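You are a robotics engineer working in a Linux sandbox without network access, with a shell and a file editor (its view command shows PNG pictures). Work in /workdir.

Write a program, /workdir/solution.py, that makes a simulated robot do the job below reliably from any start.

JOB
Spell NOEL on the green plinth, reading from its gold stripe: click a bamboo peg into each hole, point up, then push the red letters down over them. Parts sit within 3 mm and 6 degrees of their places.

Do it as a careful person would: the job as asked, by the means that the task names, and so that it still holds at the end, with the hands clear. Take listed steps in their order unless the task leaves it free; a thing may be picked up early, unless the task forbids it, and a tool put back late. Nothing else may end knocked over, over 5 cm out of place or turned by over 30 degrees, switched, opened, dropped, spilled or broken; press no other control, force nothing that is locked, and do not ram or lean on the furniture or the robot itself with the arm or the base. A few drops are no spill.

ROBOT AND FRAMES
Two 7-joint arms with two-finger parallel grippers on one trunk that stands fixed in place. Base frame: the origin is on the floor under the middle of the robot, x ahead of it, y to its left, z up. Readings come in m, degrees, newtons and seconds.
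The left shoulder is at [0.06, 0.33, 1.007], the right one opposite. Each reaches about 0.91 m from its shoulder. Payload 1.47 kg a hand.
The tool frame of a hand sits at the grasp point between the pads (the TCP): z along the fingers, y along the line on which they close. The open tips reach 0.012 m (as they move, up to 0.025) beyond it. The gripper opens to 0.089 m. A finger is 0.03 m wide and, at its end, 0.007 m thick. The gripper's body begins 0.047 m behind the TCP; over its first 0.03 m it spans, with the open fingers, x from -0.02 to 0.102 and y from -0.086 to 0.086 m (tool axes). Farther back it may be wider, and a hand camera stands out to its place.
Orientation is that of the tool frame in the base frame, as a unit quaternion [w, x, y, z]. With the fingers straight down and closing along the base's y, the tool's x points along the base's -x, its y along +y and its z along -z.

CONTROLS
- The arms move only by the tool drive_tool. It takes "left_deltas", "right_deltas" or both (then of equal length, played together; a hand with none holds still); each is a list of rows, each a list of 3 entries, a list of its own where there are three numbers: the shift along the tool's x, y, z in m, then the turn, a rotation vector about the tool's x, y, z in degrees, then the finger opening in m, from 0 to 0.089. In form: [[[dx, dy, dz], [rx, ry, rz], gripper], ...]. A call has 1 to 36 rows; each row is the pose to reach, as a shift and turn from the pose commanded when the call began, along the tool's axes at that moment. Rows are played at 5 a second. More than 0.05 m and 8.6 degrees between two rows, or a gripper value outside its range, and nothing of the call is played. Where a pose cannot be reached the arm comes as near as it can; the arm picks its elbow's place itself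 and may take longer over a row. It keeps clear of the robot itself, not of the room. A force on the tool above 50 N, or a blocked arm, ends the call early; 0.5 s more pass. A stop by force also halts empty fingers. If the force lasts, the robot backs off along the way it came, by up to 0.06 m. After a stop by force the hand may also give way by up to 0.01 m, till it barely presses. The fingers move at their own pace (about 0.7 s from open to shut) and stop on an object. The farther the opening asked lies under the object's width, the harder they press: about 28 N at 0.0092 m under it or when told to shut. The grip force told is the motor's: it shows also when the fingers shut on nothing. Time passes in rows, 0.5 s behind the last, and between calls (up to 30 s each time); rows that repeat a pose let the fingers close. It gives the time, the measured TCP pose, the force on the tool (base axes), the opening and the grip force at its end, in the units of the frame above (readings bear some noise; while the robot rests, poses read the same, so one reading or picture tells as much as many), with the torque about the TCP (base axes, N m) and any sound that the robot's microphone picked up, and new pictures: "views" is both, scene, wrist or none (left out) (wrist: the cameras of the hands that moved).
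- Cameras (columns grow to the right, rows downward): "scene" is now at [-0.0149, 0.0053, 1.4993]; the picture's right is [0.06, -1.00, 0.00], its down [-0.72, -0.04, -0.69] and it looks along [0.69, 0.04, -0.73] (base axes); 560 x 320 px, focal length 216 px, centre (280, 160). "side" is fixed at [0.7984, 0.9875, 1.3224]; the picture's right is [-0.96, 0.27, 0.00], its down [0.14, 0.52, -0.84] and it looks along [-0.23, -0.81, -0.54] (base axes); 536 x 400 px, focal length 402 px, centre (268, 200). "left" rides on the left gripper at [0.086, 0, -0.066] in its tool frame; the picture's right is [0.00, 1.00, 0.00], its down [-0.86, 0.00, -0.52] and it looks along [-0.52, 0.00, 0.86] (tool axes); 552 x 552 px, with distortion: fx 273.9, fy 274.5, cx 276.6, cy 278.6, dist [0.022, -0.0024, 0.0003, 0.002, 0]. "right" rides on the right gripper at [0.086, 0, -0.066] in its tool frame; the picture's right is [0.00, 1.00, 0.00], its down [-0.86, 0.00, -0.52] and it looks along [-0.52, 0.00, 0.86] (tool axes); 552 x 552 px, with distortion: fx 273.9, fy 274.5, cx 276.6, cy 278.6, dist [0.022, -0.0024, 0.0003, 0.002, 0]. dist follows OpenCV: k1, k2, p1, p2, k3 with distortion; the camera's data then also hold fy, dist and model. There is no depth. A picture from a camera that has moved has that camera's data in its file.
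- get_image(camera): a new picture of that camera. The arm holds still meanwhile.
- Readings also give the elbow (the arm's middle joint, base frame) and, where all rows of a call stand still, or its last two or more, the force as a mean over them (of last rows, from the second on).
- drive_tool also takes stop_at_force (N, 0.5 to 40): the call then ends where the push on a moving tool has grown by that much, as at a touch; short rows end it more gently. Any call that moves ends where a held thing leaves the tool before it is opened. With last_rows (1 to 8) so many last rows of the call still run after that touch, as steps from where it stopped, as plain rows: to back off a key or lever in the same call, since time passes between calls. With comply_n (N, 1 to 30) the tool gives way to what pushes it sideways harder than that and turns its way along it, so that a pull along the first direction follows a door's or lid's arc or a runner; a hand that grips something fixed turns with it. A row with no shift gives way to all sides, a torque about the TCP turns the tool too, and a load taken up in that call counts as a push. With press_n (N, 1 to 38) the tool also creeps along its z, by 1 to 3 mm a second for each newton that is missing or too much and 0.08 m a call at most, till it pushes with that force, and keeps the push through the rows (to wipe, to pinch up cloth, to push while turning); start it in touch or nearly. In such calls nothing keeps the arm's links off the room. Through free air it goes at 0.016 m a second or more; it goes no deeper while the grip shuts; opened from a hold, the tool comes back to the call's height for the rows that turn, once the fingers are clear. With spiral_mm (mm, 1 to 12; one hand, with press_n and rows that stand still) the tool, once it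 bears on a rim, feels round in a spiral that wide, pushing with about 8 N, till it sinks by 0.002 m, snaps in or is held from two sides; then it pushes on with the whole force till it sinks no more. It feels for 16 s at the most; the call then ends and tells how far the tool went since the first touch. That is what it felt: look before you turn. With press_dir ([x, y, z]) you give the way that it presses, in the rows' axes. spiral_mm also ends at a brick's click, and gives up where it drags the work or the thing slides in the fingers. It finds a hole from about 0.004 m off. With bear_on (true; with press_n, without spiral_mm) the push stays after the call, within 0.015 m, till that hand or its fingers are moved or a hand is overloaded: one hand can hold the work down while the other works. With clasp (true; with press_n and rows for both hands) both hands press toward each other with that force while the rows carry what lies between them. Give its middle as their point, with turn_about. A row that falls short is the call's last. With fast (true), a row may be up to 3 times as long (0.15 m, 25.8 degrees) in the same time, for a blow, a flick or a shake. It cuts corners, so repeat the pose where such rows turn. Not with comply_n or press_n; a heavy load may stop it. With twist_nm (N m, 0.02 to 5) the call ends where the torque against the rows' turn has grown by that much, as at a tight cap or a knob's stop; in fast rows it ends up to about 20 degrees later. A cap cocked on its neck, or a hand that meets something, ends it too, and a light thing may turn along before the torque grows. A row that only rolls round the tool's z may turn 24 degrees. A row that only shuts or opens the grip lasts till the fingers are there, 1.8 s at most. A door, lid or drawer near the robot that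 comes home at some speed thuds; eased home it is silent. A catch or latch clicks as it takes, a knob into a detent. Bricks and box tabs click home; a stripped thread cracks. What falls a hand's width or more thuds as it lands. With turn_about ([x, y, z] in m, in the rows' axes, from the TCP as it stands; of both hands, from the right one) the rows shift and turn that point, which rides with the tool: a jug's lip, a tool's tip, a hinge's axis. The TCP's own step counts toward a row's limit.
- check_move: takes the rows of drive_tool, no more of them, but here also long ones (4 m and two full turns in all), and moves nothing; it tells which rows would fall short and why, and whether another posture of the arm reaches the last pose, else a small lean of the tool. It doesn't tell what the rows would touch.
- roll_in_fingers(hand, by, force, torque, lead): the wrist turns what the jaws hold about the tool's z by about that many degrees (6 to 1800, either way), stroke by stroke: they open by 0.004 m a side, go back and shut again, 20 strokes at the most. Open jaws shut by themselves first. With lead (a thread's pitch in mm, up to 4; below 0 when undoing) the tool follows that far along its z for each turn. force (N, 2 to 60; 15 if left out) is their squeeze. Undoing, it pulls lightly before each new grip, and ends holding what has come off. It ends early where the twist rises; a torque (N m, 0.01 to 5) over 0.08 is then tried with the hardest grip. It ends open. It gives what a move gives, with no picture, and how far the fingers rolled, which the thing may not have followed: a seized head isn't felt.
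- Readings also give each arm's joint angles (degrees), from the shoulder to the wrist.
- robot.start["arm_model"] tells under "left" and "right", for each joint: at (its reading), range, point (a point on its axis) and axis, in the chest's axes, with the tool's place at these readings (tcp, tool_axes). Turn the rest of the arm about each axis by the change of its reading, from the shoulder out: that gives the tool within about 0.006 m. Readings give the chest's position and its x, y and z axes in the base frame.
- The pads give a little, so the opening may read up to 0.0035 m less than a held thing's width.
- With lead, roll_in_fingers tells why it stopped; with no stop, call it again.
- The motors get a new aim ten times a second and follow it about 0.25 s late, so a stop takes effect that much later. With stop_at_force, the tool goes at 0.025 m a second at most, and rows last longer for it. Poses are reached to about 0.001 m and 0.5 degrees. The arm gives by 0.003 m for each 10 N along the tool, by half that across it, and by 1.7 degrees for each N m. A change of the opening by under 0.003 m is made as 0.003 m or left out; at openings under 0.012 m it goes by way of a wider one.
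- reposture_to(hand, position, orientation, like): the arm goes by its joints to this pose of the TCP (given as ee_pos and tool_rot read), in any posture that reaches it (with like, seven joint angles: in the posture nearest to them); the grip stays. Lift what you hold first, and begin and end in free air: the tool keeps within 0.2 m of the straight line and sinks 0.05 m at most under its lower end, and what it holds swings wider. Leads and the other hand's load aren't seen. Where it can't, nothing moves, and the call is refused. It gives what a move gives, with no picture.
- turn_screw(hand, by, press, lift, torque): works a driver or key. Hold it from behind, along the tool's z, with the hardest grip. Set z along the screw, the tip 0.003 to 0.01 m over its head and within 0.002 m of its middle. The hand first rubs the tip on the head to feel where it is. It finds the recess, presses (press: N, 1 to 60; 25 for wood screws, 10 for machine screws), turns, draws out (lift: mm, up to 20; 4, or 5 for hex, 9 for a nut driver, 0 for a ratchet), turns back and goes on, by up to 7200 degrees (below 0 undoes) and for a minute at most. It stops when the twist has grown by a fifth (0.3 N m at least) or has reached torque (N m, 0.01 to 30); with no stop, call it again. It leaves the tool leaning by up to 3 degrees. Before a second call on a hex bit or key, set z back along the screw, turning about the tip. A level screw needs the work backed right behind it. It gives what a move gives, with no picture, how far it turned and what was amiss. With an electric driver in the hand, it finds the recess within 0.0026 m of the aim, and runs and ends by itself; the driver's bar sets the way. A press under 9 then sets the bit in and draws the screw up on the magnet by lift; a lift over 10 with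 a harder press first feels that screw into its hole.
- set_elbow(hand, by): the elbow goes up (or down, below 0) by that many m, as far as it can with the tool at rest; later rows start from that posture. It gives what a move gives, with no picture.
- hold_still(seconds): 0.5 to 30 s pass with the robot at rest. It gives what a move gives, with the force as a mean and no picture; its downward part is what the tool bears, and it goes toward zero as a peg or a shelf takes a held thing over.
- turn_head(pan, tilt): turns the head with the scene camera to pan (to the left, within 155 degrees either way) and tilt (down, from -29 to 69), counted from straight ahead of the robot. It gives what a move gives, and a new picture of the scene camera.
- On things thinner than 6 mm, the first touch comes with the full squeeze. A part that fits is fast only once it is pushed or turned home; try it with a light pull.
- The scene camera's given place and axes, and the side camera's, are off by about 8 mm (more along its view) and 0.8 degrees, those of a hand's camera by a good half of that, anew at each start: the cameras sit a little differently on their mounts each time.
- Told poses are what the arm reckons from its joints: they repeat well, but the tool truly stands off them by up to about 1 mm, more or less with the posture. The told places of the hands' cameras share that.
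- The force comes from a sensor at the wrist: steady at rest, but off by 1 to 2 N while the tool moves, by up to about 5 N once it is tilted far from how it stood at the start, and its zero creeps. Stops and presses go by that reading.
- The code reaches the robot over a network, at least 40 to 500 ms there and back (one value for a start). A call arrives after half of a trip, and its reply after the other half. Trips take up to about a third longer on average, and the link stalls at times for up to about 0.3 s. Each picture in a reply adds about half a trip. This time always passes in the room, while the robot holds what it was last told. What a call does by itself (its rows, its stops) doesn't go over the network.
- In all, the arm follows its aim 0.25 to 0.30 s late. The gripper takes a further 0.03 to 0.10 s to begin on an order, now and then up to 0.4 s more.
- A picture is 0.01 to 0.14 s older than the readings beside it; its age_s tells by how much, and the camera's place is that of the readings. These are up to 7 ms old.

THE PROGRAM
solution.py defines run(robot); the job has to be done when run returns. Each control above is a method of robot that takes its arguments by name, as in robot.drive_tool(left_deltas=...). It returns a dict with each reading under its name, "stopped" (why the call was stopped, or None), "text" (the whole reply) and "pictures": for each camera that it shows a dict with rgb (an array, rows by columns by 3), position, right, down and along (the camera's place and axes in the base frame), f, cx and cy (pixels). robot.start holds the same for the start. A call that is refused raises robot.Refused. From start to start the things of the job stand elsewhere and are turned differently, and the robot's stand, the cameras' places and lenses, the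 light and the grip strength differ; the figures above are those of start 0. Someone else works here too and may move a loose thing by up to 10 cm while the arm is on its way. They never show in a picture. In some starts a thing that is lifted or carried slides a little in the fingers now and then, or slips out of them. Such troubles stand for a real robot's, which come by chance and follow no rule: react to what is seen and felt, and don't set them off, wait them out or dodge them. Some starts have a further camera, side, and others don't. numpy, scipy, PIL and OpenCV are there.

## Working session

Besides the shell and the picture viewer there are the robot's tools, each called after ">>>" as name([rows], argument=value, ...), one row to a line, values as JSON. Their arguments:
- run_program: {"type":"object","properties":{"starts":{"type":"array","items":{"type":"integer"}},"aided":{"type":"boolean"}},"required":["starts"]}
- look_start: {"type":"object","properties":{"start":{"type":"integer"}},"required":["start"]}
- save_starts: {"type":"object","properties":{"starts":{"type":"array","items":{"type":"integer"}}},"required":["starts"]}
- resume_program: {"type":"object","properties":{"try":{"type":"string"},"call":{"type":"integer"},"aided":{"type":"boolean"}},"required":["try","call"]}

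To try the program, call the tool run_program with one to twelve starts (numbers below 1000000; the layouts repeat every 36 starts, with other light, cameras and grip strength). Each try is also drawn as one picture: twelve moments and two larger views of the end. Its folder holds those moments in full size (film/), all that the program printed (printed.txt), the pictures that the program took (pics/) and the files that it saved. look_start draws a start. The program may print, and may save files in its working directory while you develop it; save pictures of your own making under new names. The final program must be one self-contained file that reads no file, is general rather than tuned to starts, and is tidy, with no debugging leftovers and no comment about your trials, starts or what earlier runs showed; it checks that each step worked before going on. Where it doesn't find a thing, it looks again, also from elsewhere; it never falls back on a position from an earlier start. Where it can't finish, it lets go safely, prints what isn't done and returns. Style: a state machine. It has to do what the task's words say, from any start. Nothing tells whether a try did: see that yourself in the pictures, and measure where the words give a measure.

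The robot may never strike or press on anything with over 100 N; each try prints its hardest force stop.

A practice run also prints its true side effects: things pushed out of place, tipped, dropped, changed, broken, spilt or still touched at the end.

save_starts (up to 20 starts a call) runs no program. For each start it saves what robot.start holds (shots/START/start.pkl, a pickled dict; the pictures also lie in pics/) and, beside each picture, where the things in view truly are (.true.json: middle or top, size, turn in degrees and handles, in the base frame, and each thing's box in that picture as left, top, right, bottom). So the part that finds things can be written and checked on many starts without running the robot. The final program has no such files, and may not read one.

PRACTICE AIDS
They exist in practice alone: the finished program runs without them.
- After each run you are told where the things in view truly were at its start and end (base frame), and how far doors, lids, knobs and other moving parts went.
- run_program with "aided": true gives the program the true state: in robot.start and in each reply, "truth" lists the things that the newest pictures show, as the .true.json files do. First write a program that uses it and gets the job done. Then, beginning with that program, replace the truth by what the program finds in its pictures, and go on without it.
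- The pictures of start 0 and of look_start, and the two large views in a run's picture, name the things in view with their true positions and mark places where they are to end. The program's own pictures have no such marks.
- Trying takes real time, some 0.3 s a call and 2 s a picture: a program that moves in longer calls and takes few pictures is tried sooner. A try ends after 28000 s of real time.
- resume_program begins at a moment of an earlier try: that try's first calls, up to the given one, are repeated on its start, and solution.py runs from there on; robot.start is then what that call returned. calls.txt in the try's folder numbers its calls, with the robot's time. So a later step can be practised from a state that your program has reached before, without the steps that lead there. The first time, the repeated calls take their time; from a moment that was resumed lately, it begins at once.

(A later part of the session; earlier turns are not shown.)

View /workdir/runs/003_start2/pics/000_side.png

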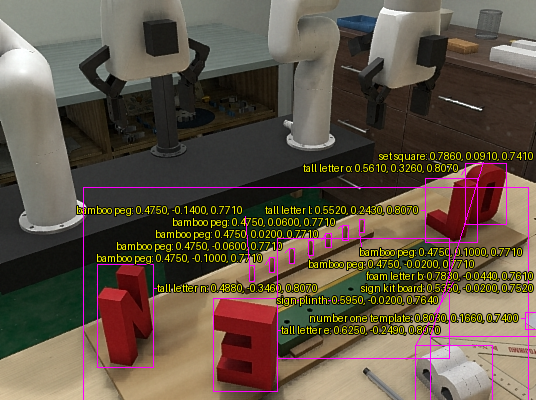

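View /workdir/runs/003_start2/pics/000_left.png

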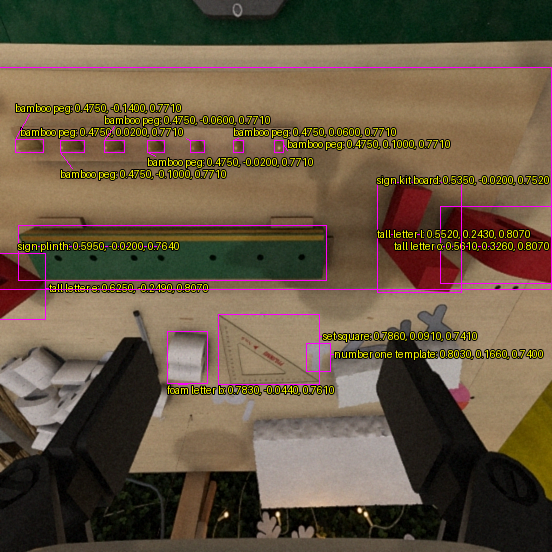

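View /workdir/v/b.png

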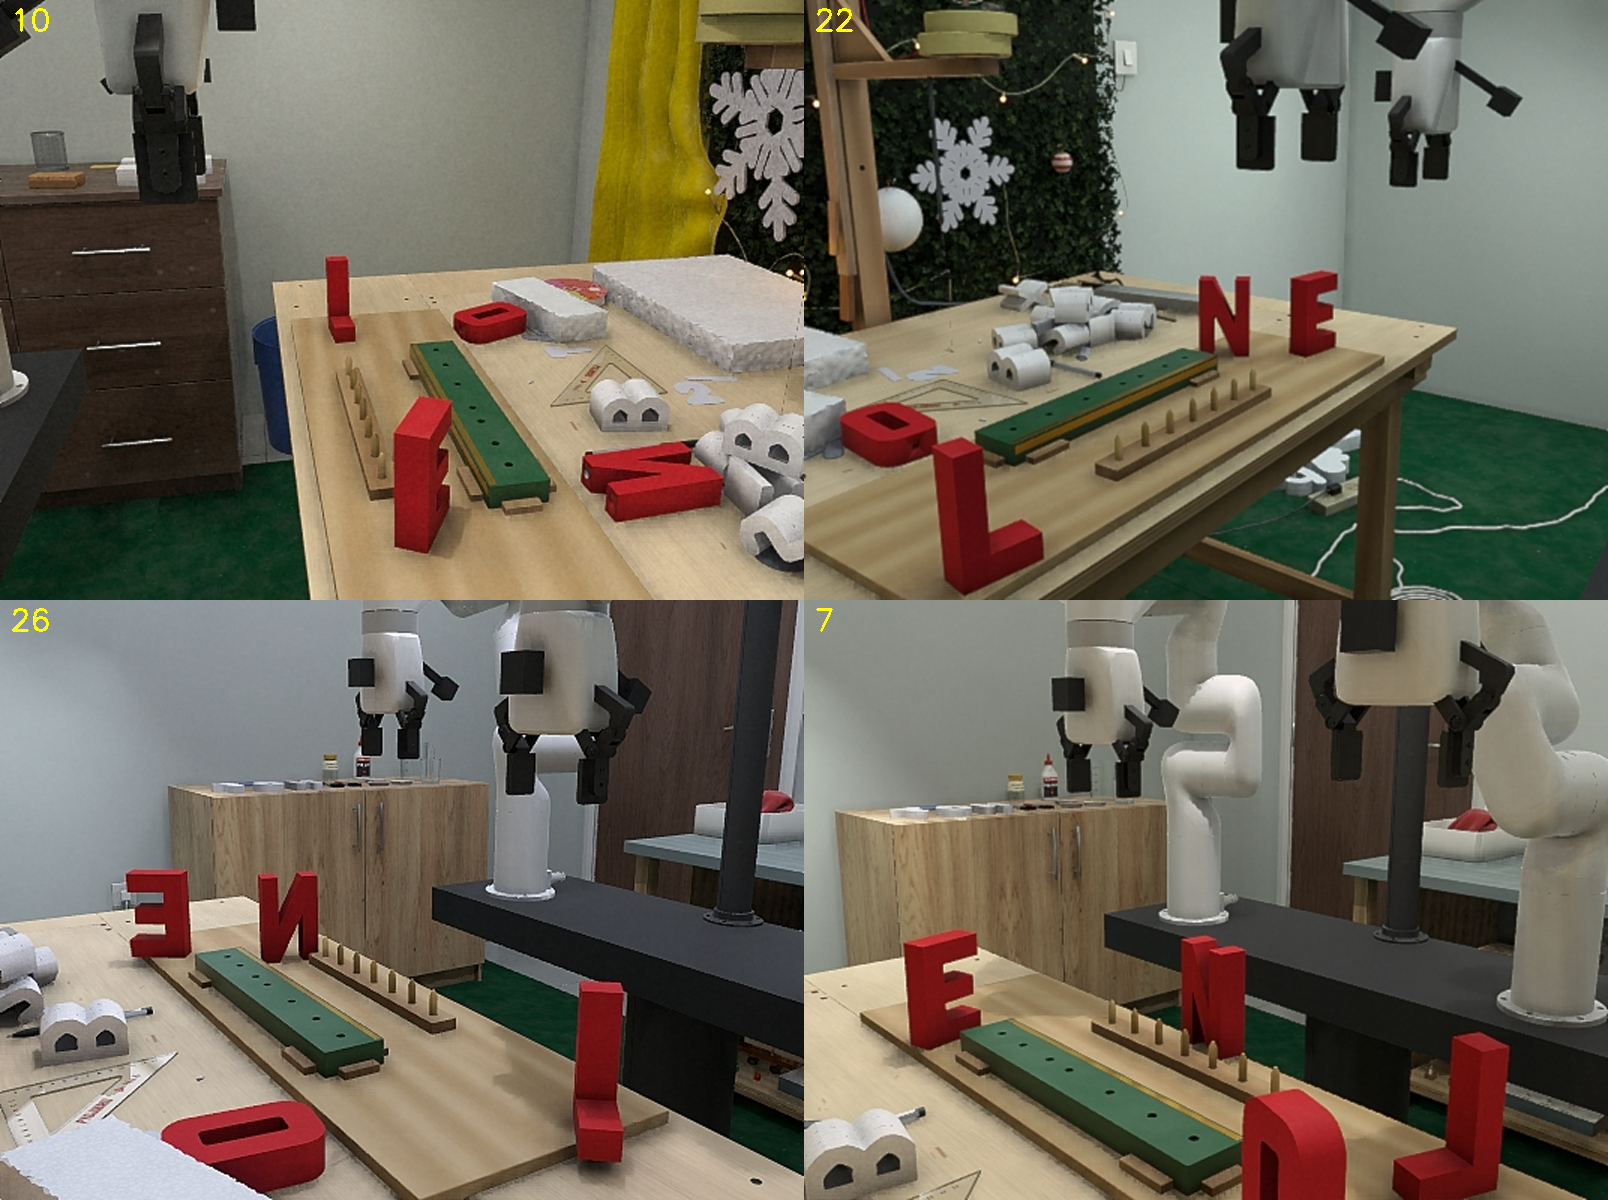

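```bash
cd /workdir; cat > dump.py <<'E'
import json,glob,pickle
import numpy as np
def truth(s):
    th={}; pegs=set()
    for f in glob.glob(f'shots/{s%36}/pics/*.true.json')+glob.glob(f'shots/{s%36+36}/pics/*.true.json'):
        for t in json.load(open(f))['things']:
            if t['name']=='bamboo peg': pegs.add(tuple(t['centre']))
            else: th[t['name']]=t
    return th,sorted(pegs,key=lambda a:a[1])
if __name__=='__main__':
  for s in range(36):
    th,p=truth(s)
    b=np.array(p[3][:2])+[.06,0]
    print(s,'board',b.round(3),th.get('sign plinth',{}).get('yaw'),' '.join('%s(%+.2f,%+.2f,%d%s)'%(k,*(np.array(th['tall letter '+k]['centre'][:2])-b),th['tall letter '+k]['yaw'],{0.807:'',0.775:' EDGE'}.get(th['tall letter '+k]['centre'][2],' FLAT')) for k in 'noel'))
E
python3 dump.py
python3 - <<'E'
import pickle,cv2,numpy as np
ims=[]
for s,box in ((26,(200,0,470,200)),(22,(250,0,520,200)),(25,(266,0,536,200)),(7,(150,0,420,200))):
    im=pickle.load(open(f'/workdir/shots/{s}/start.pkl','rb'))['pictures']['side']['rgb'][box[1]:box[3],box[0]:box[2],::-1]
    ims.append(cv2.resize(im,None,fx=2.5,fy=2.5,interpolation=cv2.INTER_CUBIC))
cv2.imwrite('/workdir/v/a.png',np.vstack([np.hstack(ims[:2]),np.hstack(ims[2:])]))
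E
```

```text
0 board [0.685 0.13 ] -90.0 n(-0.03,-0.15,6) o(-0.10,+0.22,178) e(-0.04,-0.46,-15 EDGE) l(-0.03,+0.44,-164 FLAT)
1 board [0.685 0.03 ] -90.0 n(+0.04,-0.35,9) o(+0.01,+0.23,171) e(-0.08,-0.31,152) l(-0.10,+0.35,149)
2 board [ 0.535 -0.02 ] -90.0 n(-0.05,-0.33,132) o(+0.03,+0.35,79) e(+0.09,-0.23,-139) l(+0.02,+0.26,174)
3 board [0.585 0.03 ] -90.0 n(-0.04,-0.32,-107) o(+0.10,+0.36,-52) e(+0.06,-0.32,-50) l(+0.00,+0.27,-95)
4 board [0.535 0.18 ] -90.0 n(-0.09,-0.17,-166) o(+0.05,+0.22,41) e(+0.03,-0.24,18) l(+0.07,+0.29,9)
5 board [0.685 0.08 ] -90.0 n(-0.08,-0.34,-179) o(+0.09,+0.29,129) e(-0.05,-0.44,155 FLAT) l(+0.01,+0.24,124)
6 board [0.585 0.13 ] -90.0 n(-0.11,-0.06,94) o(-0.04,+0.25,-125) e(-0.02,-0.35,143) l(+0.05,+0.30,132)
7 board [0.585 0.18 ] -90.0 n(-0.11,-0.02,82) o(+0.10,+0.28,72) e(+0.08,-0.23,-166) l(-0.05,+0.29,-19)
8 board [0.585 0.18 ] -90.0 n(-0.09,-0.23,-139) o(-0.12,+0.30,91) e(+0.08,-0.28,130) l(-0.05,+0.31,75)
9 board [0.635 0.03 ] -90.0 n(-0.09,-0.23,-53) o(+0.10,+0.22,-19) e(+0.02,-0.26,171) l(-0.07,+0.26,171)
10 board [0.585 0.13 ] None n(+0.20,-0.17,92 FLAT) o(+0.18,+0.28,-68 FLAT) e(-0.03,-0.19,60) l(-0.05,+0.29,-88)
11 board [0.635 0.08 ] -90.0 n(+0.11,-0.29,134) o(-0.10,-0.05,89) e(-0.02,-0.30,147) l(+0.09,+0.29,141)
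12 board [0.635 0.03 ] -90.0 n(-0.02,-0.22,-74) o(-0.11,+0.11,76) e(+0.11,-0.44,-150 FLAT) l(+0.10,+0.28,95)
13 board [0.585 0.18 ] -90.0 n(+0.10,-0.43,179 FLAT) o(-0.11,+0.12,-74) e(-0.00,-0.45,165 EDGE) l(-0.04,+0.23,-23)
14 board [ 0.535 -0.02 ] -90.0 n(+0.01,-0.22,149) o(-0.08,+0.31,-11) e(-0.01,-0.30,-146) l(+0.03,+0.24,117)
15 board [0.635 0.03 ] -90.0 n(-0.06,-0.28,43) o(-0.08,+0.34,127) e(+0.05,-0.27,-152) l(+0.00,+0.24,39)
16 board [0.585 0.18 ] -90.0 n(-0.03,-0.23,95) o(-0.01,+0.23,-164) e(-0.05,-0.34,-5) l(-0.05,+0.32,-50)
17 board [0.585 0.03 ] -90.0 n(-0.03,-0.34,85) o(-0.09,+0.25,-172) e(+0.11,-0.29,-33) l(-0.06,+0.35,-110)
18 board [0.535 0.18 ] -90.0 n(-0.00,-0.12,86) o(-0.04,+0.18,-63) e(+0.01,-0.36,-20) l(+0.05,+0.36,-15)
19 board [0.685 0.08 ] -90.0 n(-0.07,-0.24,-117) o(-0.11,+0.12,95) e(+0.05,-0.31,-106) l(+0.07,+0.31,104)
20 board [0.535 0.03 ] -90.0 n(+0.01,-0.22,10) o(-0.05,+0.27,-32) e(-0.07,-0.30,98) l(+0.10,+0.24,152)
21 board [0.735 0.03 ] None n(-0.03,-0.31,-98) o(-0.09,+0.22,56) e(-0.01,-0.13,89) l(-0.02,+0.28,-79)
22 board [0.635 0.13 ] -90.0 n(+0.07,-0.25,-150) o(+0.20,+0.20,84 FLAT) e(-0.03,-0.33,-99) l(-0.10,+0.31,-99)
23 board [ 0.585 -0.02 ] -90.0 n(-0.11,-0.28,-105) o(-0.01,+0.16,78) e(+0.08,-0.26,112) l(+0.09,+0.26,54)
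24 board [0.685 0.13 ] None n(+0.10,-0.31,136) o(-0.01,+0.05,76) e(+0.02,-0.28,171) l(-0.02,+0.22,-100)
25 board [0.585 0.13 ] -90.0 n(+0.03,-0.28,4) o(-0.06,+0.45,-94 EDGE) e(+0.06,-0.44,-14 FLAT) l(-0.03,+0.27,88)
26 board [0.635 0.03 ] -90.0 n(-0.03,-0.17,-13) o(+0.20,+0.26,-96 FLAT) e(+0.10,-0.27,-33) l(-0.04,+0.37,50)
27 board [0.635 0.03 ] -90.0 n(-0.05,-0.31,-46) o(-0.01,+0.10,-92) e(+0.07,-0.31,35) l(-0.00,+0.24,127)
28 board [0.585 0.13 ] -90.0 n(-0.04,-0.31,176) o(-0.11,+0.15,-89) e(+0.11,-0.28,5) l(-0.09,+0.31,4)
29 board [0.635 0.18 ] -90.0 n(+0.09,-0.23,41) o(+0.05,+0.24,-33) e(-0.03,-0.27,-163) l(+0.11,+0.32,-130)
30 board [0.685 0.18 ] None n(+0.03,-0.24,150) o(+0.07,+0.37,47) e(-0.03,-0.34,-115) l(+0.08,+0.30,8)
31 board [0.635 0.08 ] -90.0 n(+0.10,-0.33,-175) o(-0.10,+0.08,-73) e(-0.02,-0.37,-133) l(+0.09,+0.30,105)
32 board [ 0.635 -0.02 ] None n(-0.01,-0.08,95) o(-0.01,+0.46,-1 FLAT) e(+0.10,-0.36,57) l(-0.09,+0.28,155)
33 board [0.585 0.08 ] -90.0 n(-0.02,-0.23,2) o(-0.02,+0.09,-83) e(+0.09,-0.22,-169) l(-0.09,+0.30,-128)
34 board [0.685 0.08 ] -90.0 n(-0.11,-0.15,71) o(-0.10,+0.30,125) e(-0.01,-0.07,105) l(-0.01,+0.29,-162)
35 board [0.585 0.03 ] -90.0 n(-0.05,-0.26,127) o(-0.01,+0.45,-178 FLAT) e(+0.07,-0.31,-12) l(-0.06,+0.30,151)
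```

View /workdir/v/a.png

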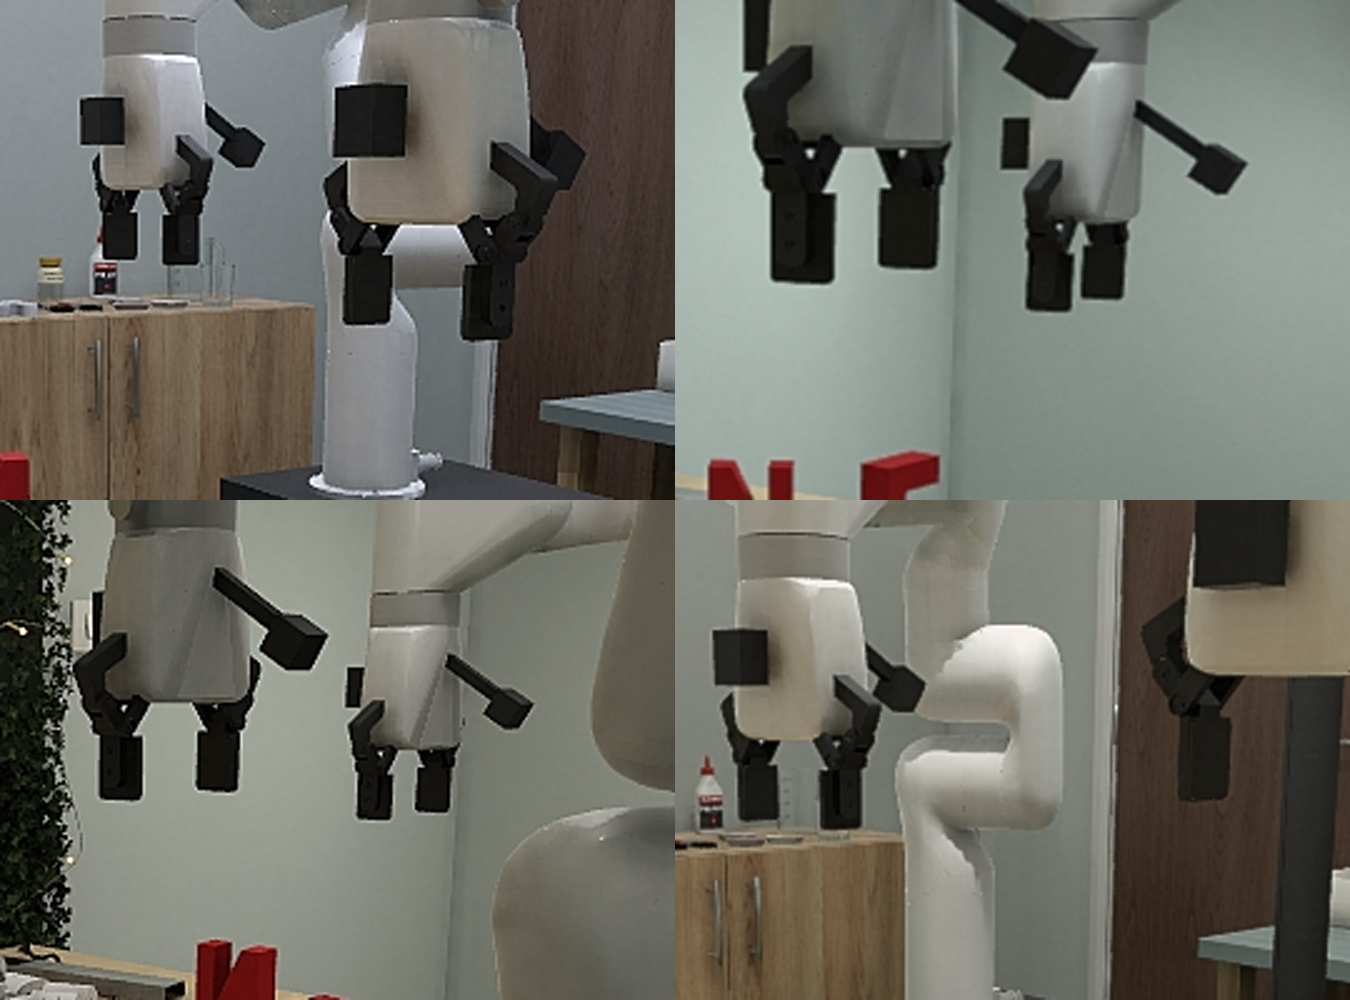

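```bash
mkdir -p /workdir/dev && cd /workdir && cat > dev/base.py <<'E'
import math, pickle, time
import numpy as np, cv2
from scipy.spatial.transform import Rotation as Rot
X,Y,Z=np.eye(3)
def rot(axis,deg): return Rot.from_rotvec(np.asarray(axis,float)*math.radians(deg)).as_matrix()
def pose(p,R=np.eye(3)):
    T=np.eye(4); T[:3,:3]=R; T[:3,3]=p; return T
def inv(T):
    return pose(-T[:3,:3].T@T[:3,3],T[:3,:3].T)
DOWN=np.diag([-1.,1,-1])
def tool(p,yaw=0,tilt=0,side=0):
    return pose(p,rot(Z,yaw)@rot(Y,-tilt)@rot(X,side)@DOWN)
class Kin:
    def __init__(s,m,chest):
        s.at=np.radians(m['at']); s.lim=np.radians(m['range']); s.pt=np.array(m['point'])+chest; s.ax=np.array(m['axis']); s.ax/=np.linalg.norm(s.ax,axis=1)[:,None]
        s.T0=pose(np.array(m['tcp'])+chest,Rot.from_matrix(np.array(m['tool_axes']).T).as_matrix())
        s.K=np.array([np.cross(np.eye(3),a) for a in s.ax]); s.K2=s.K@s.K
    def fk(s,q):
        q=np.atleast_2d(q); n=len(q); R=np.tile(np.eye(3),(n,1,1)); t=np.zeros((n,3)); P=np.zeros((n,7,3)); A=np.zeros((n,7,3))
        for j in range(7):
            P[:,j]=R@s.pt[j]+t; A[:,j]=R@s.ax[j]; d=(q[:,j]-s.at[j])[:,None,None]
            R=R@(np.eye(3)+np.sin(d)*s.K[j]+(1-np.cos(d))*s.K2[j]); t=P[:,j]-R@s.pt[j]
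        return R@s.T0[:3,3]+t,R@s.T0[:3,:3],P,A
    def ik(s,T,q,it=60,margin=8):
        q=np.array(q,float); lo=s.lim[:,0]+math.radians(margin); hi=s.lim[:,1]-math.radians(margin)
        T=np.broadcast_to(T,(len(q),4,4))
        for i in range(it):
            p,R,P,A=s.fk(q)
            e=np.hstack([T[:,:3,3]-p,.3*Rot.from_matrix(T[:,:3,:3]@R.transpose(0,2,1)).as_rotvec()])
            J=np.concatenate([np.cross(A,p[:,None]-P),.3*A],2)
            dq=(J@np.linalg.solve(J.transpose(0,2,1)@J+2e-4*np.eye(6),e[...,None]))[...,0]
            dq*=np.minimum(1,.4/(np.abs(dq).max(1)+1e-9))[:,None]
            q=np.clip(q+dq,lo,hi)
        return q,np.linalg.norm(e,axis=1)
class Bot:
    def __init__(s,robot):
        s.r=robot; s.last=dict(robot.start); s.shots=[]; s.log=[]
        s.kin={h:Kin(robot.start['arm_model'][h],np.array(robot.start['chest position'])) for h in('left','right')} if 'arm_model' in robot.start else {h:Kin(m,np.array([0,0,1.007])) for h,m in pickle.load(open('/workdir/shots/0/start.pkl','rb'))['arm_model'].items()}
        s.cmd={h:s.T(h) for h in('left','right')}; s.grip={h:s.last[h+'_grip_width'] if s.last[h+'_grasp_force']<3 else 0 for h in s.cmd}
    def T(s,h):
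        w,x,y,z=s.last[h+'_tool_rot']; return pose(s.last[h+'_ee_pos'],Rot.from_quat([x,y,z,w]).as_matrix())
    def q(s,h): return np.radians(s.last[h+'_joint angles'])
    def take(s,r,show=False):
        s.last.update(r)
        if show: print(r['text'])
        return r
    def rows(s,h,T,grip=None,step=.03,dstep=6,hold=1):
        D=inv(s.cmd[h])@T; v=np.degrees(Rot.from_matrix(D[:3,:3]).as_rotvec())
        n=max(1,math.ceil(np.linalg.norm(D[:3,3])/step),math.ceil(np.linalg.norm(v)/dstep))
        g=s.grip[h] if grip is None else grip; s.grip[h]=g
        return [[(D[:3,3]*min(1,k/n)).tolist(),(v*min(1,k/n)).tolist(),float(g)] for k in range(1,n+1+hold)]
    def line(s,h,T,grip=None,step=.03,hold=1,show=False,**k):
        r=s.take(s.r.drive_tool(**{h+'_deltas':s.rows(h,T,grip,step,hold=hold)},**k),show)
        s.cmd[h]=T if not r['stopped'] and not 'press_n' in k else s.T(h)
        e=inv(T)@s.T(h)
        print('line',h,'t',r['time_s'],'pos',r[h+'_ee_pos'],'err',(e[:3,3]*1e3).round(1),np.degrees(Rot.from_matrix(e[:3,:3]).as_rotvec()).round(1),'F',r[h+'_contact_force'],'w',r[h+'_grip_width'],r[h+'_grasp_force'],'q',r[h+'_joint angles'],r['stopped'])
        return r
    def solve(s,h,T):
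        k=s.kin[h]; rng=np.random.default_rng(0); sg=-1 if h=='left' else 1
        q0=np.tile([0,.2,0,1.6,0,1.2,0],(48,1))+rng.normal(size=(48,7))*[.6,.3,.5,.3,.5,.3,0]; q0[:,6]=rng.uniform(-3,3,48)
        q,e=k.ik(T,q0); ok=e<5e-4
        if not ok.any(): return None
        q=q[ok]; P=k.fk(q)[2]
        c=-P[:,3,2]*5+.1*np.abs(q[:,[0,2,4]]).sum(1)+.02*np.abs(q-s.q(h)).sum(1)
        return q[c.argmin()]
    def go(s,h,T,show=False):
        q=s.solve(h,T)
        if q is None: print('no ik',T[:3,3]); return None
        x,y,z,w=Rot.from_matrix(T[:3,:3]).as_quat()
        try: r=s.take(s.r.reposture_to(hand=h,position=T[:3,3].tolist(),orientation=[w,x,y,z],like=np.degrees(q).tolist()),show)
        except s.r.Refused as e: print('refused',e); return None
        s.cmd[h]=T
        e=inv(T)@s.T(h)
        print('go',h,'t',r['time_s'],'err',(e[:3,3]*1e3).round(1),np.degrees(Rot.from_matrix(e[:3,:3]).as_rotvec()).round(1),'like',np.degrees(q).round(),'q',r[h+'_joint angles'],r['stopped'])
        return r
    def snap(s,c,tag='',show=False):
        r=s.take(s.r.get_image(camera=c),show); p=dict(r['pictures'][c]); p.update(cam=c,tag=tag,T={h:s.T(h) for h in s.cmd},w={h:s.last[h+'_grip_width'] for h in s.cmd},truth=r.get('truth'))
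        s.shots.append(p); return p
    def save(s,name='shots.pkl'): pickle.dump(s.shots,open(name,'wb'))
E
cat > dev/e1.py <<'E'
def run(robot):
    import os; print(os.getcwd(), os.path.exists('/workdir/dev/base.py'))
    b=Bot(robot); print(robot.start['truth'][:2])
    b.go('right',tool([.40,-.45,1.05],20),show=True)
    r=b.take(robot.turn_head(pan=0,tilt=50),True); print(r.keys())
    for i,(p,yaw,tilt) in enumerate([([.60,0,.92],0,0),([.58,.0,.95],0,-20),([.6,0,.92],-80,0),([.6,0,.92],-170,0),([.6,0.0,.92],80,0),([.6,-.1,.86],0,0),([.6,.08,.86],0,0),([.48,.0,.85],0,20)]):
        T=tool(p,yaw,tilt); U=T.copy(); U[2,3]=max(p[2],.98)
        if b.go('left',U):
            b.line('left',T,show=i==0); b.snap('left','pl',show=i==0); b.line('left',U)
    b.snap('scene')
    b.save()
E
cat dev/base.py dev/e1.py > solution.py
```

```text
(no output)
```

>>> run_program(starts=[2], aided=true)

```text
start 2: the program ran to its end; ended at 42 s after 27 calls; force stops 0; side effects: none; picture: runs/004_start2/film.png
truly, at the start (base frame, m): tall letter n middle [0.488, -0.346, 0.807], turned 132.0 degrees; tall letter o middle [0.561, 0.326, 0.807], turned 79.0 degrees; tall letter e middle [0.625, -0.249, 0.807], turned -139.0 degrees; tall letter l middle [0.552, 0.243, 0.807], turned 174.0 degrees; bamboo peg middle [0.475, 0.1, 0.771], turned -90.0 degrees; bamboo peg middle [0.475, 0.06, 0.771], turned -90.0 degrees; bamboo peg middle [0.475, 0.02, 0.771], turned -90.0 degrees; bamboo peg middle [0.475, -0.02, 0.771], turned -90.0 degrees; bamboo peg middle [0.475, -0.06, 0.771], turned -90.0 degrees; bamboo peg middle [0.475, -0.1, 0.771], turned -90.0 degrees; bamboo peg middle [0.475, -0.14, 0.771], turned -90.0 degrees; sign plinth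 middle [0.595, -0.02, 0.764], turned -90.0 degrees; sign kit board middle [0.535, -0.02, 0.752], turned -90.0 degrees; foam letter b middle [0.783, -0.044, 0.761], turned 171.0 degrees; number one template middle [0.803, 0.166, 0.74], turned -90.0 degrees; set square middle [0.786, 0.091, 0.741], turned -178.0 degrees
truly, at the end (base frame, m): tall letter n middle [0.488, -0.346, 0.807], turned 132.0 degrees; tall letter o middle [0.561, 0.326, 0.807], turned 79.0 degrees; tall letter e middle [0.625, -0.249, 0.807], turned -139.0 degrees; tall letter l middle [0.552, 0.243, 0.807], turned 174.0 degrees; bamboo peg middle [0.475, 0.1, 0.771], turned -90.0 degrees; bamboo peg middle [0.475, 0.06, 0.771], turned -90.0 degrees; bamboo peg middle [0.475, 0.02, 0.771], turned -90.0 degrees; bamboo peg middle [0.475, -0.02, 0.771], turned -90.0 degrees; bamboo peg middle [0.475, -0.06, 0.771], turned -90.0 degrees; bamboo peg middle [0.475, -0.1, 0.771], turned -90.0 degrees; bamboo peg middle [0.475, -0.14, 0.771], turned -90.0 degrees; sign kit board middle [0.535, -0.02, 0.752], turned -90.0 degrees; sign plinth middle [0.595, -0.02, 0.764], turned -90.0 degrees; foam letter b middle [0.783, -0.044, 0.761], turned 171.0 degrees; ballpoint pen middle [0.773, -0.113, 0.744], turned -180.0 degrees; set square middle [0.786, 0.091, 0.741], turned -178.0 degrees
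, 0.4, 0.4] w 0.0889 0.1 q [29.3, 33.5, 3.2, 68.7, -1.8, 77.8, -147.5] None
no ik [0.58 0.   0.98]
go left t 17.7 err [-0.1 -0.4 -0.4] [-0.2 -0.  -0.2] like [ 30.  34.   2.  68.  -1.  78. 132.] q [31.9, 33.5, -0.6, 68.6, 0.3, 77.9, 131.5] None
line left t 19.1 pos [0.6001, 0.0, 0.9199] err [-0.   0.1  0.1] [-0.2 -0.  -0.1] F [-0.1, 0.4, 0.3] w 0.0889 0.2 q [32.0, 34.5, -0.8, 76.7, 0.4, 68.7, 131.3] None
line left t 20.3 pos [0.6002, 0.0002, 0.9808] err [ 0.2  0.2 -0.8] [-0.2 -0.  -0.1] F [-0.1, 0.2, 0.0] w 0.0889 0.0 q [32.1, 33.4, -1.0, 68.5, 0.5, 77.9, 131.3] None
go left t 23.0 err [-0.4  0.1  0. ] [0.  0.  0.1] like [30. 34.  3. 68. -2. 78. 42.] q [28.0, 33.6, 5.2, 68.5, -2.9, 78.0, 42.7] None
line left t 24.1 pos [0.6004, -0.0001, 0.9197] err [0.4 0.2 0.3] [ 0.  -0.1  0.1] F [0.0, 0.3, 0.2] w 0.0889 0.0 q [27.9, 34.8, 5.0, 76.4, -3.0, 68.9, 43.0] None
line left t 25.4 pos [0.5993, 0.0002, 0.98] err [-0.7 -0.3  0. ] [0.  0.  0.1] F [-0.1, 0.3, 0.1] w 0.0889 0.0 q [28.1, 33.5, 5.1, 68.7, -2.8, 78.0, 42.8] None
go left t 28.3 err [-0.  -0.1  0.2] [ 0.  0. -0.] like [ 29.  34.   4.  68.  -2.  78. -68.] q [28.5, 33.7, 4.5, 68.4, -2.5, 78.0, -67.2] None
line left t 29.5 pos [0.6, 0.0005, 0.9193] err [-0.5  0.1  0.7] [ 0.   0.  -0.2] F [0.1, 0.3, 0.0] w 0.0889 0.0 q [28.0, 34.6, 4.7, 76.7, -2.9, 68.8, -66.8] None
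line left t 30.8 pos [0.5998, -0.0002, 0.9805] err [ 0.2  0.2 -0.5] [ 0.   0.  -0.2] F [0.0, 0.4, 0.1] w 0.0889 0.1 q [28.1, 33.6, 5.2, 68.5, -2.9, 78.0, -66.8] None
no ik [ 0.6  -0.1   0.98]
go left t 33.3 err [ 0.3  0.2 -0.5] [ 0.2 -0.1  0. ] like [  22.   24.    3.   82.   -1.   73. -154.] q [20.7, 24.3, 5.3, 82.7, -2.1, 72.9, -153.9] None
line left t 34.9 pos [0.6002, 0.0798, 0.8591] err [-0.2 -0.2  0.9] [ 0.2  0.  -0.1] F [0.2, 0.4, 0.1] w 0.0889 0.1 q [20.0, 30.2, 5.9, 94.1, -3.4, 55.8, -153.0] None
line left t 36.6 pos [0.5998, 0.08, 0.9805] err [ 0.2  0.  -0.5] [ 0.2 -0.1 -0.1] F [-0.1, 0.2, 0.1] w 0.0889 0.0 q [19.1, 24.3, 7.3, 82.8, -3.0, 72.9, -153.2] None
go left t 38.1 err [0.3 0.3 0.2] [-0.1 -0.   0.2] like [  33.    2.   10.  118.  -19.   47. -126.] q [31.2, 1.8, 11.4, 117.9, -19.1, 47.0, -126.2] None
line left t 39.9 pos [0.4796, -0.0001, 0.8494] err [ 0.6 -0.1  0.4] [-0.1  0.1  0.2] F [0.0, -0.2, -0.2] w 0.0889 0.0 q [31.6, 13.8, 9.3, 125.4, -32.0, 29.4, -113.4] None
line left t 41.8 pos [0.48, -0.0003, 0.9801] err [-0.  -0.3 -0.1] [-0.1  0.1  0.2] F [0.0, 0.1, -0.2] w 0.0889 0.0 q [29.7, 1.9, 13.0, 117.6, -19.0, 47.2, -126.2] None
```

```bash
cd /workdir; ls runs/004_start2 runs/004_start2/pics; cut -c1-260 runs/004_start2/printed.txt | head -75; head -5 runs/004_start2/calls.txt | cut -c1-300
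```

```text
runs/004_start2:
calls.txt
film
film.png
pics
printed.txt
shots.pkl
solution.py

runs/004_start2/pics:
000_left.json
000_left.png
000_right.json
000_right.png
000_scene.json
000_scene.png
000_side.json
000_side.png
003_scene.json
003_scene.png
006_left.json
006_left.png
011_left.json
011_left.png
016_left.json
016_left.png
021_left.json
021_left.png
026_left.json
026_left.png
031_left.json
031_left.png
033_scene.json
033_scene.png
/workdir/runs/004_start2 True
[{'name': 'tall letter n', 'centre': [0.488, -0.346, 0.807], 'size': [0.07, 0.03, 0.11], 'yaw': 132.0, 'tilt': 0, 'foot_top_z': [0.752, 0.862]}, {'name': 'tall letter o', 'centre': [0.561, 0.326, 0.807], 'size': [0.07, 0.03, 0.11], 'yaw': 79.0, 'tilt': 0, 'foo
time_s: 6.3
left_ee_pos: [0.531, 0.093, 1.0072]
left_tool_rot: [0.0, 0.001, 1.0, 0.0]
left_contact_force: [0.0, 0.0, 0.1]
left_ft_torque: [-0.01, -0.01, 0.01]
left_grip_width: 0.0889
left_grasp_force: 0.0
left_joint angles: [3.7, 10.8, 25.4, 98.3, -4.8, 72.1, -150.0]
left_elbow: [0.16, 0.3011, 1.2861]
right_ee_pos: [0.3999, -0.4498, 1.0502]
right_tool_rot: [0.001, -0.173, 0.985, -0.001]
right_contact_force: [0.1, -0.1, -0.2]
right_ft_torque: [0.02, 0.01, 0.0]
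right_grip_width: 0.0889
right_grasp_force: 0.1
right_joint angles: [-13.4, -23.3, -4.9, 126.0, -2.1, 77.1, 142.7]
right_elbow: [-0.0071, -0.319, 1.297]
chest position: [-0.0001, 0.0001, 1.0069]
chest axes: [[1.0, 0.0, 0.0], [0.0, 1.0, 0.0], [0.0, 0.0, 1.0]]
head pan, tilt: [-0.6, 51.1]
go right t 6.3 err [ 0.   0.2 -0.2] [ 0.1 -0.1  0.1] like [-13. -23.  -5. 126.  -2.  77. 143.] q [-13.4, -23.3, -4.9, 126.0, -2.1, 77.1, 142.7] None
time_s: 7.3
left_ee_pos: [0.531, 0.093, 1.0072]
left_tool_rot: [0.0, 0.001, 1.0, 0.0]
left_contact_force: [-0.1, 0.0, 0.2]
left_ft_torque: [0.0, -0.02, 0.01]
left_grip_width: 0.0889
left_grasp_force: 0.0
left_joint angles: [3.7, 10.8, 25.4, 98.3, -4.8, 72.1, -150.0]
left_elbow: [0.16, 0.3011, 1.2861]
right_ee_pos: [0.3998, -0.4496, 1.0501]
right_tool_rot: [0.001, -0.173, 0.985, -0.001]
right_contact_force: [-0.1, -0.1, -0.1]
right_ft_torque: [0.01, -0.02, 0.0]
right_grip_width: 0.0889
right_grasp_force: 0.1
right_joint angles: [-13.4, -23.3, -4.9, 126.0, -2.1, 77.1, 142.6]
right_elbow: [-0.0071, -0.319, 1.297]
chest position: [-0.0001, 0.0001, 1.0069]
chest axes: [[1.0, 0.0, 0.0], [0.0, 1.0, 0.0], [0.0, 0.0, 1.0]]
head pan, tilt: [0.0, 50.0]
dict_keys(['stopped', 'text', 'time_s', 'left_ee_pos', 'left_tool_rot', 'left_contact_force', 'left_ft_torque', 'left_grip_width', 'left_grasp_force', 'left_joint angles', 'left_elbow', 'right_ee_pos', 'right_tool_rot', 'right_contact_force', 'right_ft_torque'
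go left t 8.9 err [ 0.1 -0.5  0.4] [ 0.1  0.2 -0.1] like [  31.   34.    0.   68.   -0.   78. -148.] q [30.1, 33.8, 2.0, 68.0, -0.8, 78.4, -148.0] None
time_s: 10.2
left_ee_pos: [0.6, -0.0002, 0.9193]
left_tool_rot: [0.0, -0.001, 1.0, -0.001]
left_contact_force: [0.1, 0.1, -0.1]
left_ft_torque: [-0.02, 0.02, 0.01]
left_grip_width: 0.0889
left_grasp_force: 0.0
left_joint angles: [29.7, 34.5, 2.5, 76.8, -1.5, 68.6, -147.6]
left_elbow: [0.241, 0.2238, 1.2189]
right_ee_pos: [0.3997, -0.4501, 1.0501]
right_tool_rot: [0.001, -0.173, 0.985, -0.001]
right_contact_force: [0.1, -0.3, -0.2]
right_ft_torque: [0.03, 0.02, 0.0]
right_grip_width: 0.0889
right_grasp_force: 0.0
right_joint angles: [-13.4, -23.3, -5.0, 126.0, -2.1, 77.1, 142.6]
right_elbow: [-0.0071, -0.319, 1.297]
left joints allow a turn about the tool's z of: [30.0, -350.0]
chest position: [-0.0001, 0.0001, 1.0069]
chest axes: [[1.0, 0.0, 0.0], [0.0, 1.0, 0.0], [0.0, 0.0, 1.0]]
head pan, tilt: [0.0, 50.0]
line left t 10.2 pos [0.6, -0.0002, 0.9193] err [ 0.  -0.2  0.7] [ 0.1  0.  -0.1] F [0.1, 0.1, -0.1] w 0.0889 0.0 q [29.7, 34.5, 2.5, 76.8, -1.5, 68.6, -147.6] None
taken
line left t 11.5 pos [0.5999, 0.0, 0.98] err [0.1 0.  0. ] [ 0.1 -0.1 -0.1] F [0.0, 0.4, 0.4] w 0.0889 0.1 q [29.3, 33.5, 3.2, 68.7, -1.8, 77.8, -147.5] None
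no ik [0.58 0.   0.98]
go left t 17.7 err [-0.1 -0.4 -0.4] [-0.2 -0.  -0.2] like [ 30.  34.   2.  68.  -1.  78. 132.] q [31.9, 33.5, -0.6, 68.6, 0.3, 77.9, 131.5] None
line left t 19.1 pos [0.6001, 0.0, 0.9199] err [-0.   0.1  0.1] [-0.2 -0.  -0.1] F [-0.1, 0.4, 0.3] w 0.0889 0.2 q [32.0, 34.5, -0.8, 76.7, 0.4, 68.7, 131.3] None
line left t 20.3 pos [0.6002, 0.0002, 0.9808] err [ 0.2  0.2 -0.8] [-0.2 -0.  -0.1] F [-0.1, 0.2, 0.0] w 0.0889 0.0 q [32.1, 33.4, -1.0, 68.5, 0.5, 77.9, 131.3] None
go left t 23.0 err [-0.4  0.1  0. ] [0.  0.  0.1] like [30. 34.  3. 68. -2. 78. 42.] q [28.0, 33.6, 5.2, 68.5, -2.9, 78.0, 42.7] None
line left t 24.1 pos [0.6004, -0.0001, 0.9197] err [0.4 0.2 0.3] [ 0.  -0.1  0.1] F [0.0, 0.3, 0.2] w 0.0889 0.0 q [27.9, 34.8, 5.0, 76.4, -3.0, 68.9, 43.0] None
1 6.3 s reposture_to
2 7.3 s turn_head
3 8.9 s reposture_to
4 10.2 s drive_tool
5 10.3 s get_image
```

```bash
cd /workdir; cat > dev/view.py <<'E'
import sys,pickle,cv2,numpy as np
def mont(ims,out='/workdir/v/a.png',cols=3,scale=1):
    H=max(i.shape[0] for i in ims); W=max(i.shape[1] for i in ims)
    ims=[cv2.copyMakeBorder(i,0,H-i.shape[0],0,W-i.shape[1],0) for i in ims]
    while len(ims)%cols: ims.append(ims[0]*0)
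    m=np.vstack([np.hstack(ims[i:i+cols]) for i in range(0,len(ims),cols)])
    if scale!=1: m=cv2.resize(m,None,fx=scale,fy=scale,interpolation=cv2.INTER_CUBIC if scale>1 else cv2.INTER_AREA)
    cv2.imwrite(out,m)
if __name__=='__main__':
    s=pickle.load(open(sys.argv[1],'rb')); idx=eval(sys.argv[2]) if len(sys.argv)>2 else range(len(s))
    mont([s[i]['rgb'][:,:,::-1] for i in idx],cols=int(sys.argv[3]) if len(sys.argv)>3 else 3,scale=float(sys.argv[4]) if len(sys.argv)>4 else 1)
E
python3 dev/view.py runs/004_start2/shots.pkl "range(6)"
```

```text
(no output)
```

View /workdir/v/a.png

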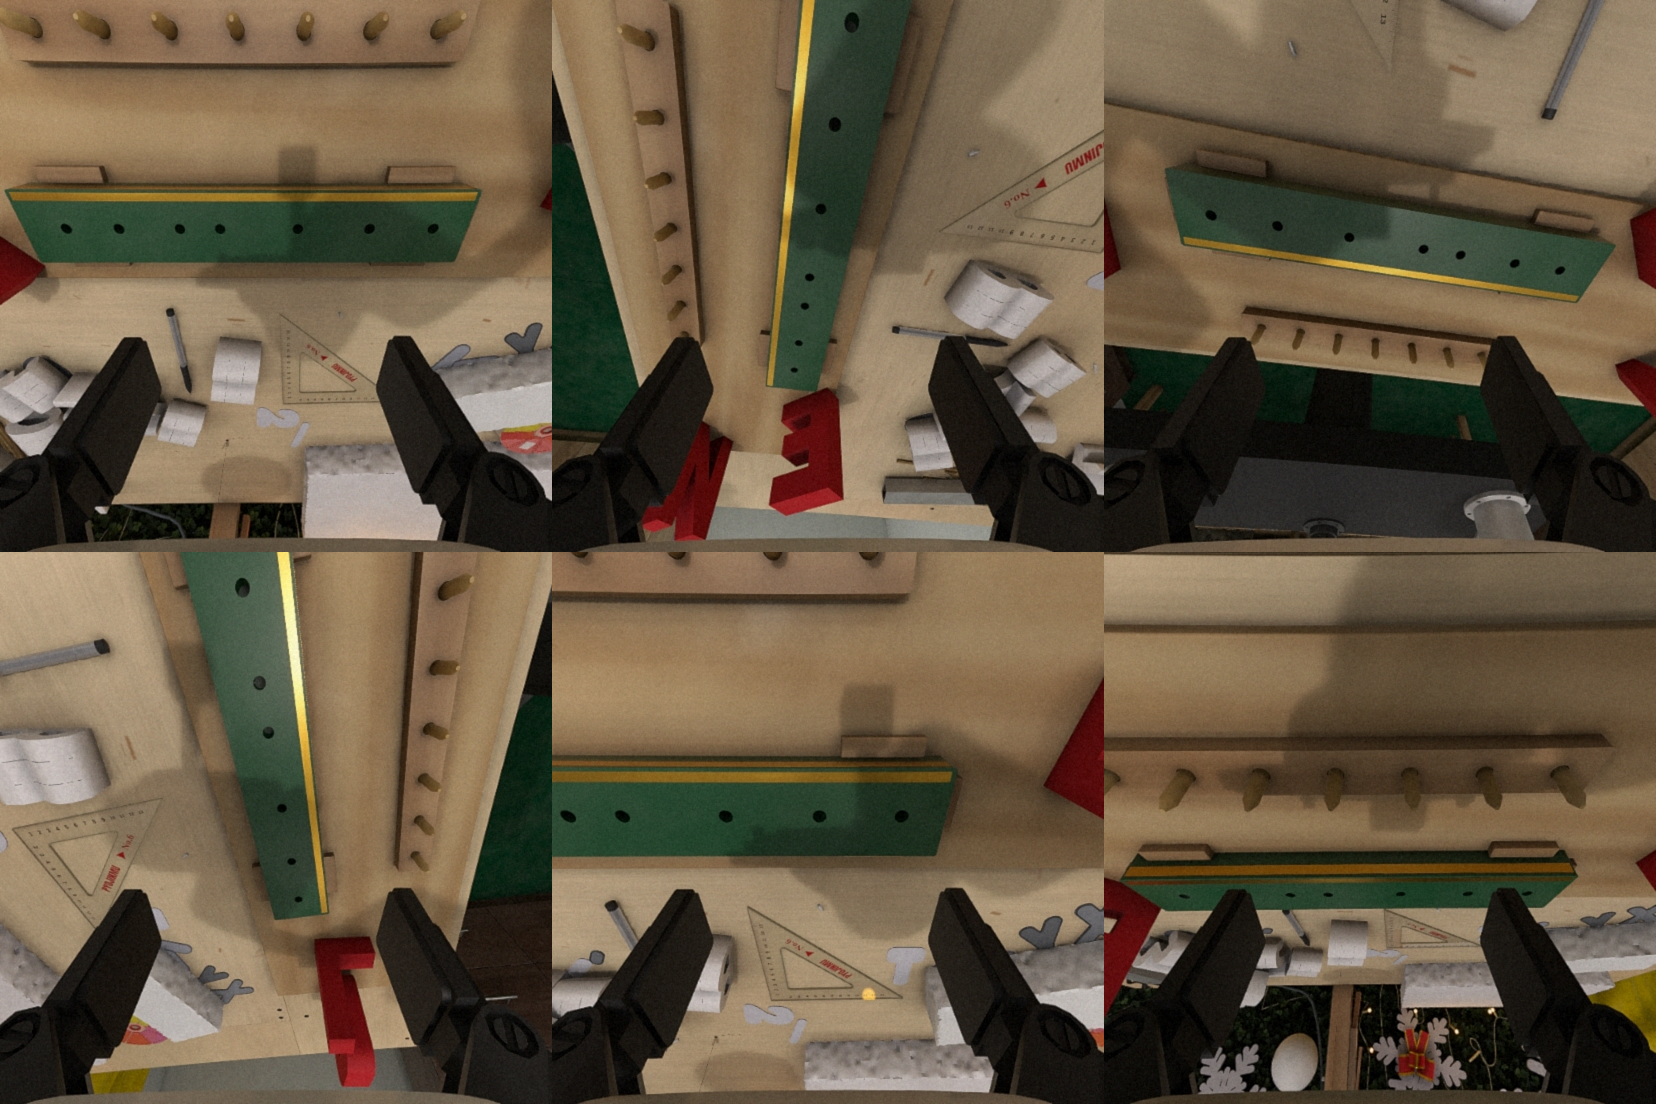

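```bash
cd /workdir; cat > dev/ba.py <<'E'
import sys; sys.path.insert(0,'/workdir/dev')
from base import *
from scipy.optimize import least_squares
def campose(p): return pose(p['position'],Rot.from_matrix(np.array([p['right'],p['down'],p['along']]).T).as_matrix())
def proj(p,C,P):
    Q=(np.atleast_2d(P)-C[:3,3])@C[:3,:3]; x,y=Q[:,0]/Q[:,2],Q[:,1]/Q[:,2]
    if 'dist' in p:
        k1,k2,p1,p2,k3=p['dist']; r=x*x+y*y; g=1+r*(k1+r*(k2+r*k3)); x,y=x*g+2*p1*x*y+p2*(r+2*x*x),y*g+p1*(r+2*y*y)+2*p2*x*y
    return np.c_[p['f']*x+p['cx'],p.get('fy',p['f'])*y+p['cy']]
def d6(v): return pose(v[:3],Rot.from_rotvec(v[3:6]).as_matrix())
def holes(p):
    im=cv2.GaussianBlur(p['rgb'].astype(np.float32),(0,0),.8); g=im[...,1]
    bg=cv2.morphologyEx(g,cv2.MORPH_CLOSE,cv2.getStructuringElement(cv2.MORPH_ELLIPSE,(27,27)))
    m=(g<.62*bg).astype(np.uint8); n,l,st,c=cv2.connectedComponentsWithStats(m); out=[]
    for i in range(1,n):
        if 12<st[i,4]<500 and max(st[i,2:4])<28:
            mm=(l==i).astype(np.uint8); ring=cv2.dilate(mm,np.ones((9,9)))>cv2.dilate(mm,np.ones((5,5))); r=im[ring]
            if np.mean(r[:,1]>1.25*r[:,0])>.9: out.append(c[i])
    return np.array(out)
if __name__=='__main__':
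    S=[s for s in pickle.load(open(sys.argv[1],'rb')) if s['tag']=='pl']
    H0=np.array([[.595,-.02+y,.776] for y in(-.148,-.107,-.058,-.027,.0425,.102,.153)])
    obs=[]
    for s in S:
        print((inv(s['T'][s['cam']])@campose(s))[:3].round(4).tolist())
        h=holes(s); u=proj(s,campose(s),H0); d=np.linalg.norm(u[:,None]-h[None],axis=2)
        obs.append([(i,h[d[i].argmin()]) for i in range(7) if d[i].min()<14]); print(len(h),len(obs[-1]))
    def res(v):
        H=np.c_[np.full(7,v[6]),v[8:15],np.full(7,v[7])]
        return np.concatenate([(proj(s,campose(s)@d6(v),H[[i for i,_ in o]])+v[15:17]-np.array([u for _,u in o])).ravel() for s,o in zip(S,obs)]+[v[15:17]*.3])
    r=least_squares(res,np.r_[np.zeros(6),.595,.776,H0[:,1],0,0],x_scale='jac')
    v=r.x; print(v[:3]*1e3,np.degrees(v[3:6]),v[6:8],(v[8:15]+.02)*1e3,v[15:],r.fun.std()); print(np.diff(v[8:15])*1e3); print(np.sqrt(np.diag(np.linalg.inv(r.jac.T@r.jac)))*r.fun.std()*1e3)
    print(r.fun.round(1))
E
python3 dev/ba.py runs/004_start2/shots.pkl
```

```text
[[-0.0002, -0.8561, -0.5168, 0.0856], [1.0, -0.0007, 0.0009, 0.0007], [-0.0011, -0.5168, 0.8561, -0.0666]]
7 7
[[-0.0008, -0.8561, -0.5169, 0.087], [1.0, 0.0009, -0.0031, 0.001], [0.0031, -0.5169, 0.8561, -0.0666]]
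7 7
[[-0.0002, -0.8559, -0.5171, 0.0873], [1.0, 0.0001, -0.0005, -0.0008], [0.0005, -0.5171, 0.8559, -0.0665]]
4 4
[[-0.0002, -0.856, -0.517, 0.0853], [1.0, -0.0012, 0.0015, -0.0009], [-0.0019, -0.517, 0.856, -0.0666]]
4 4
[[-0.0013, -0.8559, -0.5171, 0.0854], [1.0, -0.0017, 0.0002, 0.0007], [-0.0011, -0.5171, 0.8559, -0.067]]
5 5
[[-0.0006, -0.8562, -0.5166, 0.0851], [1.0, -0.0009, 0.0004, 0.0007], [-0.0008, -0.5166, 0.8562, -0.066]]
6 6
[ 3.11265795 -0.62939099  4.07446155] [-0.09165353  0.26150569  0.16596954] [0.59532689 0.77495265] [-141.2164521  -100.31192632  -52.29597813  -20.3109427    41.55556392
   98.42689932  148.32605013] [-0.41516726 -0.30267981] 0.1543133597372938
[40.90452577 48.0159482  31.98503542 61.86650662 56.8713354  49.89915081]
[1.85236090e-01 2.09276007e-01 4.25114689e-01 7.67408027e-01
 4.90911000e-01 2.43166825e-01 2.83866478e-02 3.66925728e-01
 1.35191728e-01 1.14805080e-01 9.69509754e-02 6.97942496e-02
 5.83126867e-02 7.15007497e-02 1.05542267e-01 2.40874224e+02
 2.48935955e+02]
[-0.3 -0.  -0.2  0.  -0.2  0.1  0.1  0.1 -0.1  0.1  0.1 -0.  -0.   0.
 -0.  -0.3  0.3 -0.1  0.1 -0.3  0.2 -0.1  0.2 -0.   0.1 -0.   0.2  0.
 -0.1  0.1 -0.2  0.1  0.2  0.3 -0.1  0.2 -0.3 -0.1  0.1  0.2  0.   0.1
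  0.  -0.1  0.1 -0.1  0.1 -0.  -0.2 -0.2 -0.1  0.  -0.2 -0.3  0.1  0.1
 -0.3  0.2 -0.3 -0.1  0.1  0.2  0.1 -0.1  0.2  0.  -0.1 -0.1]
```

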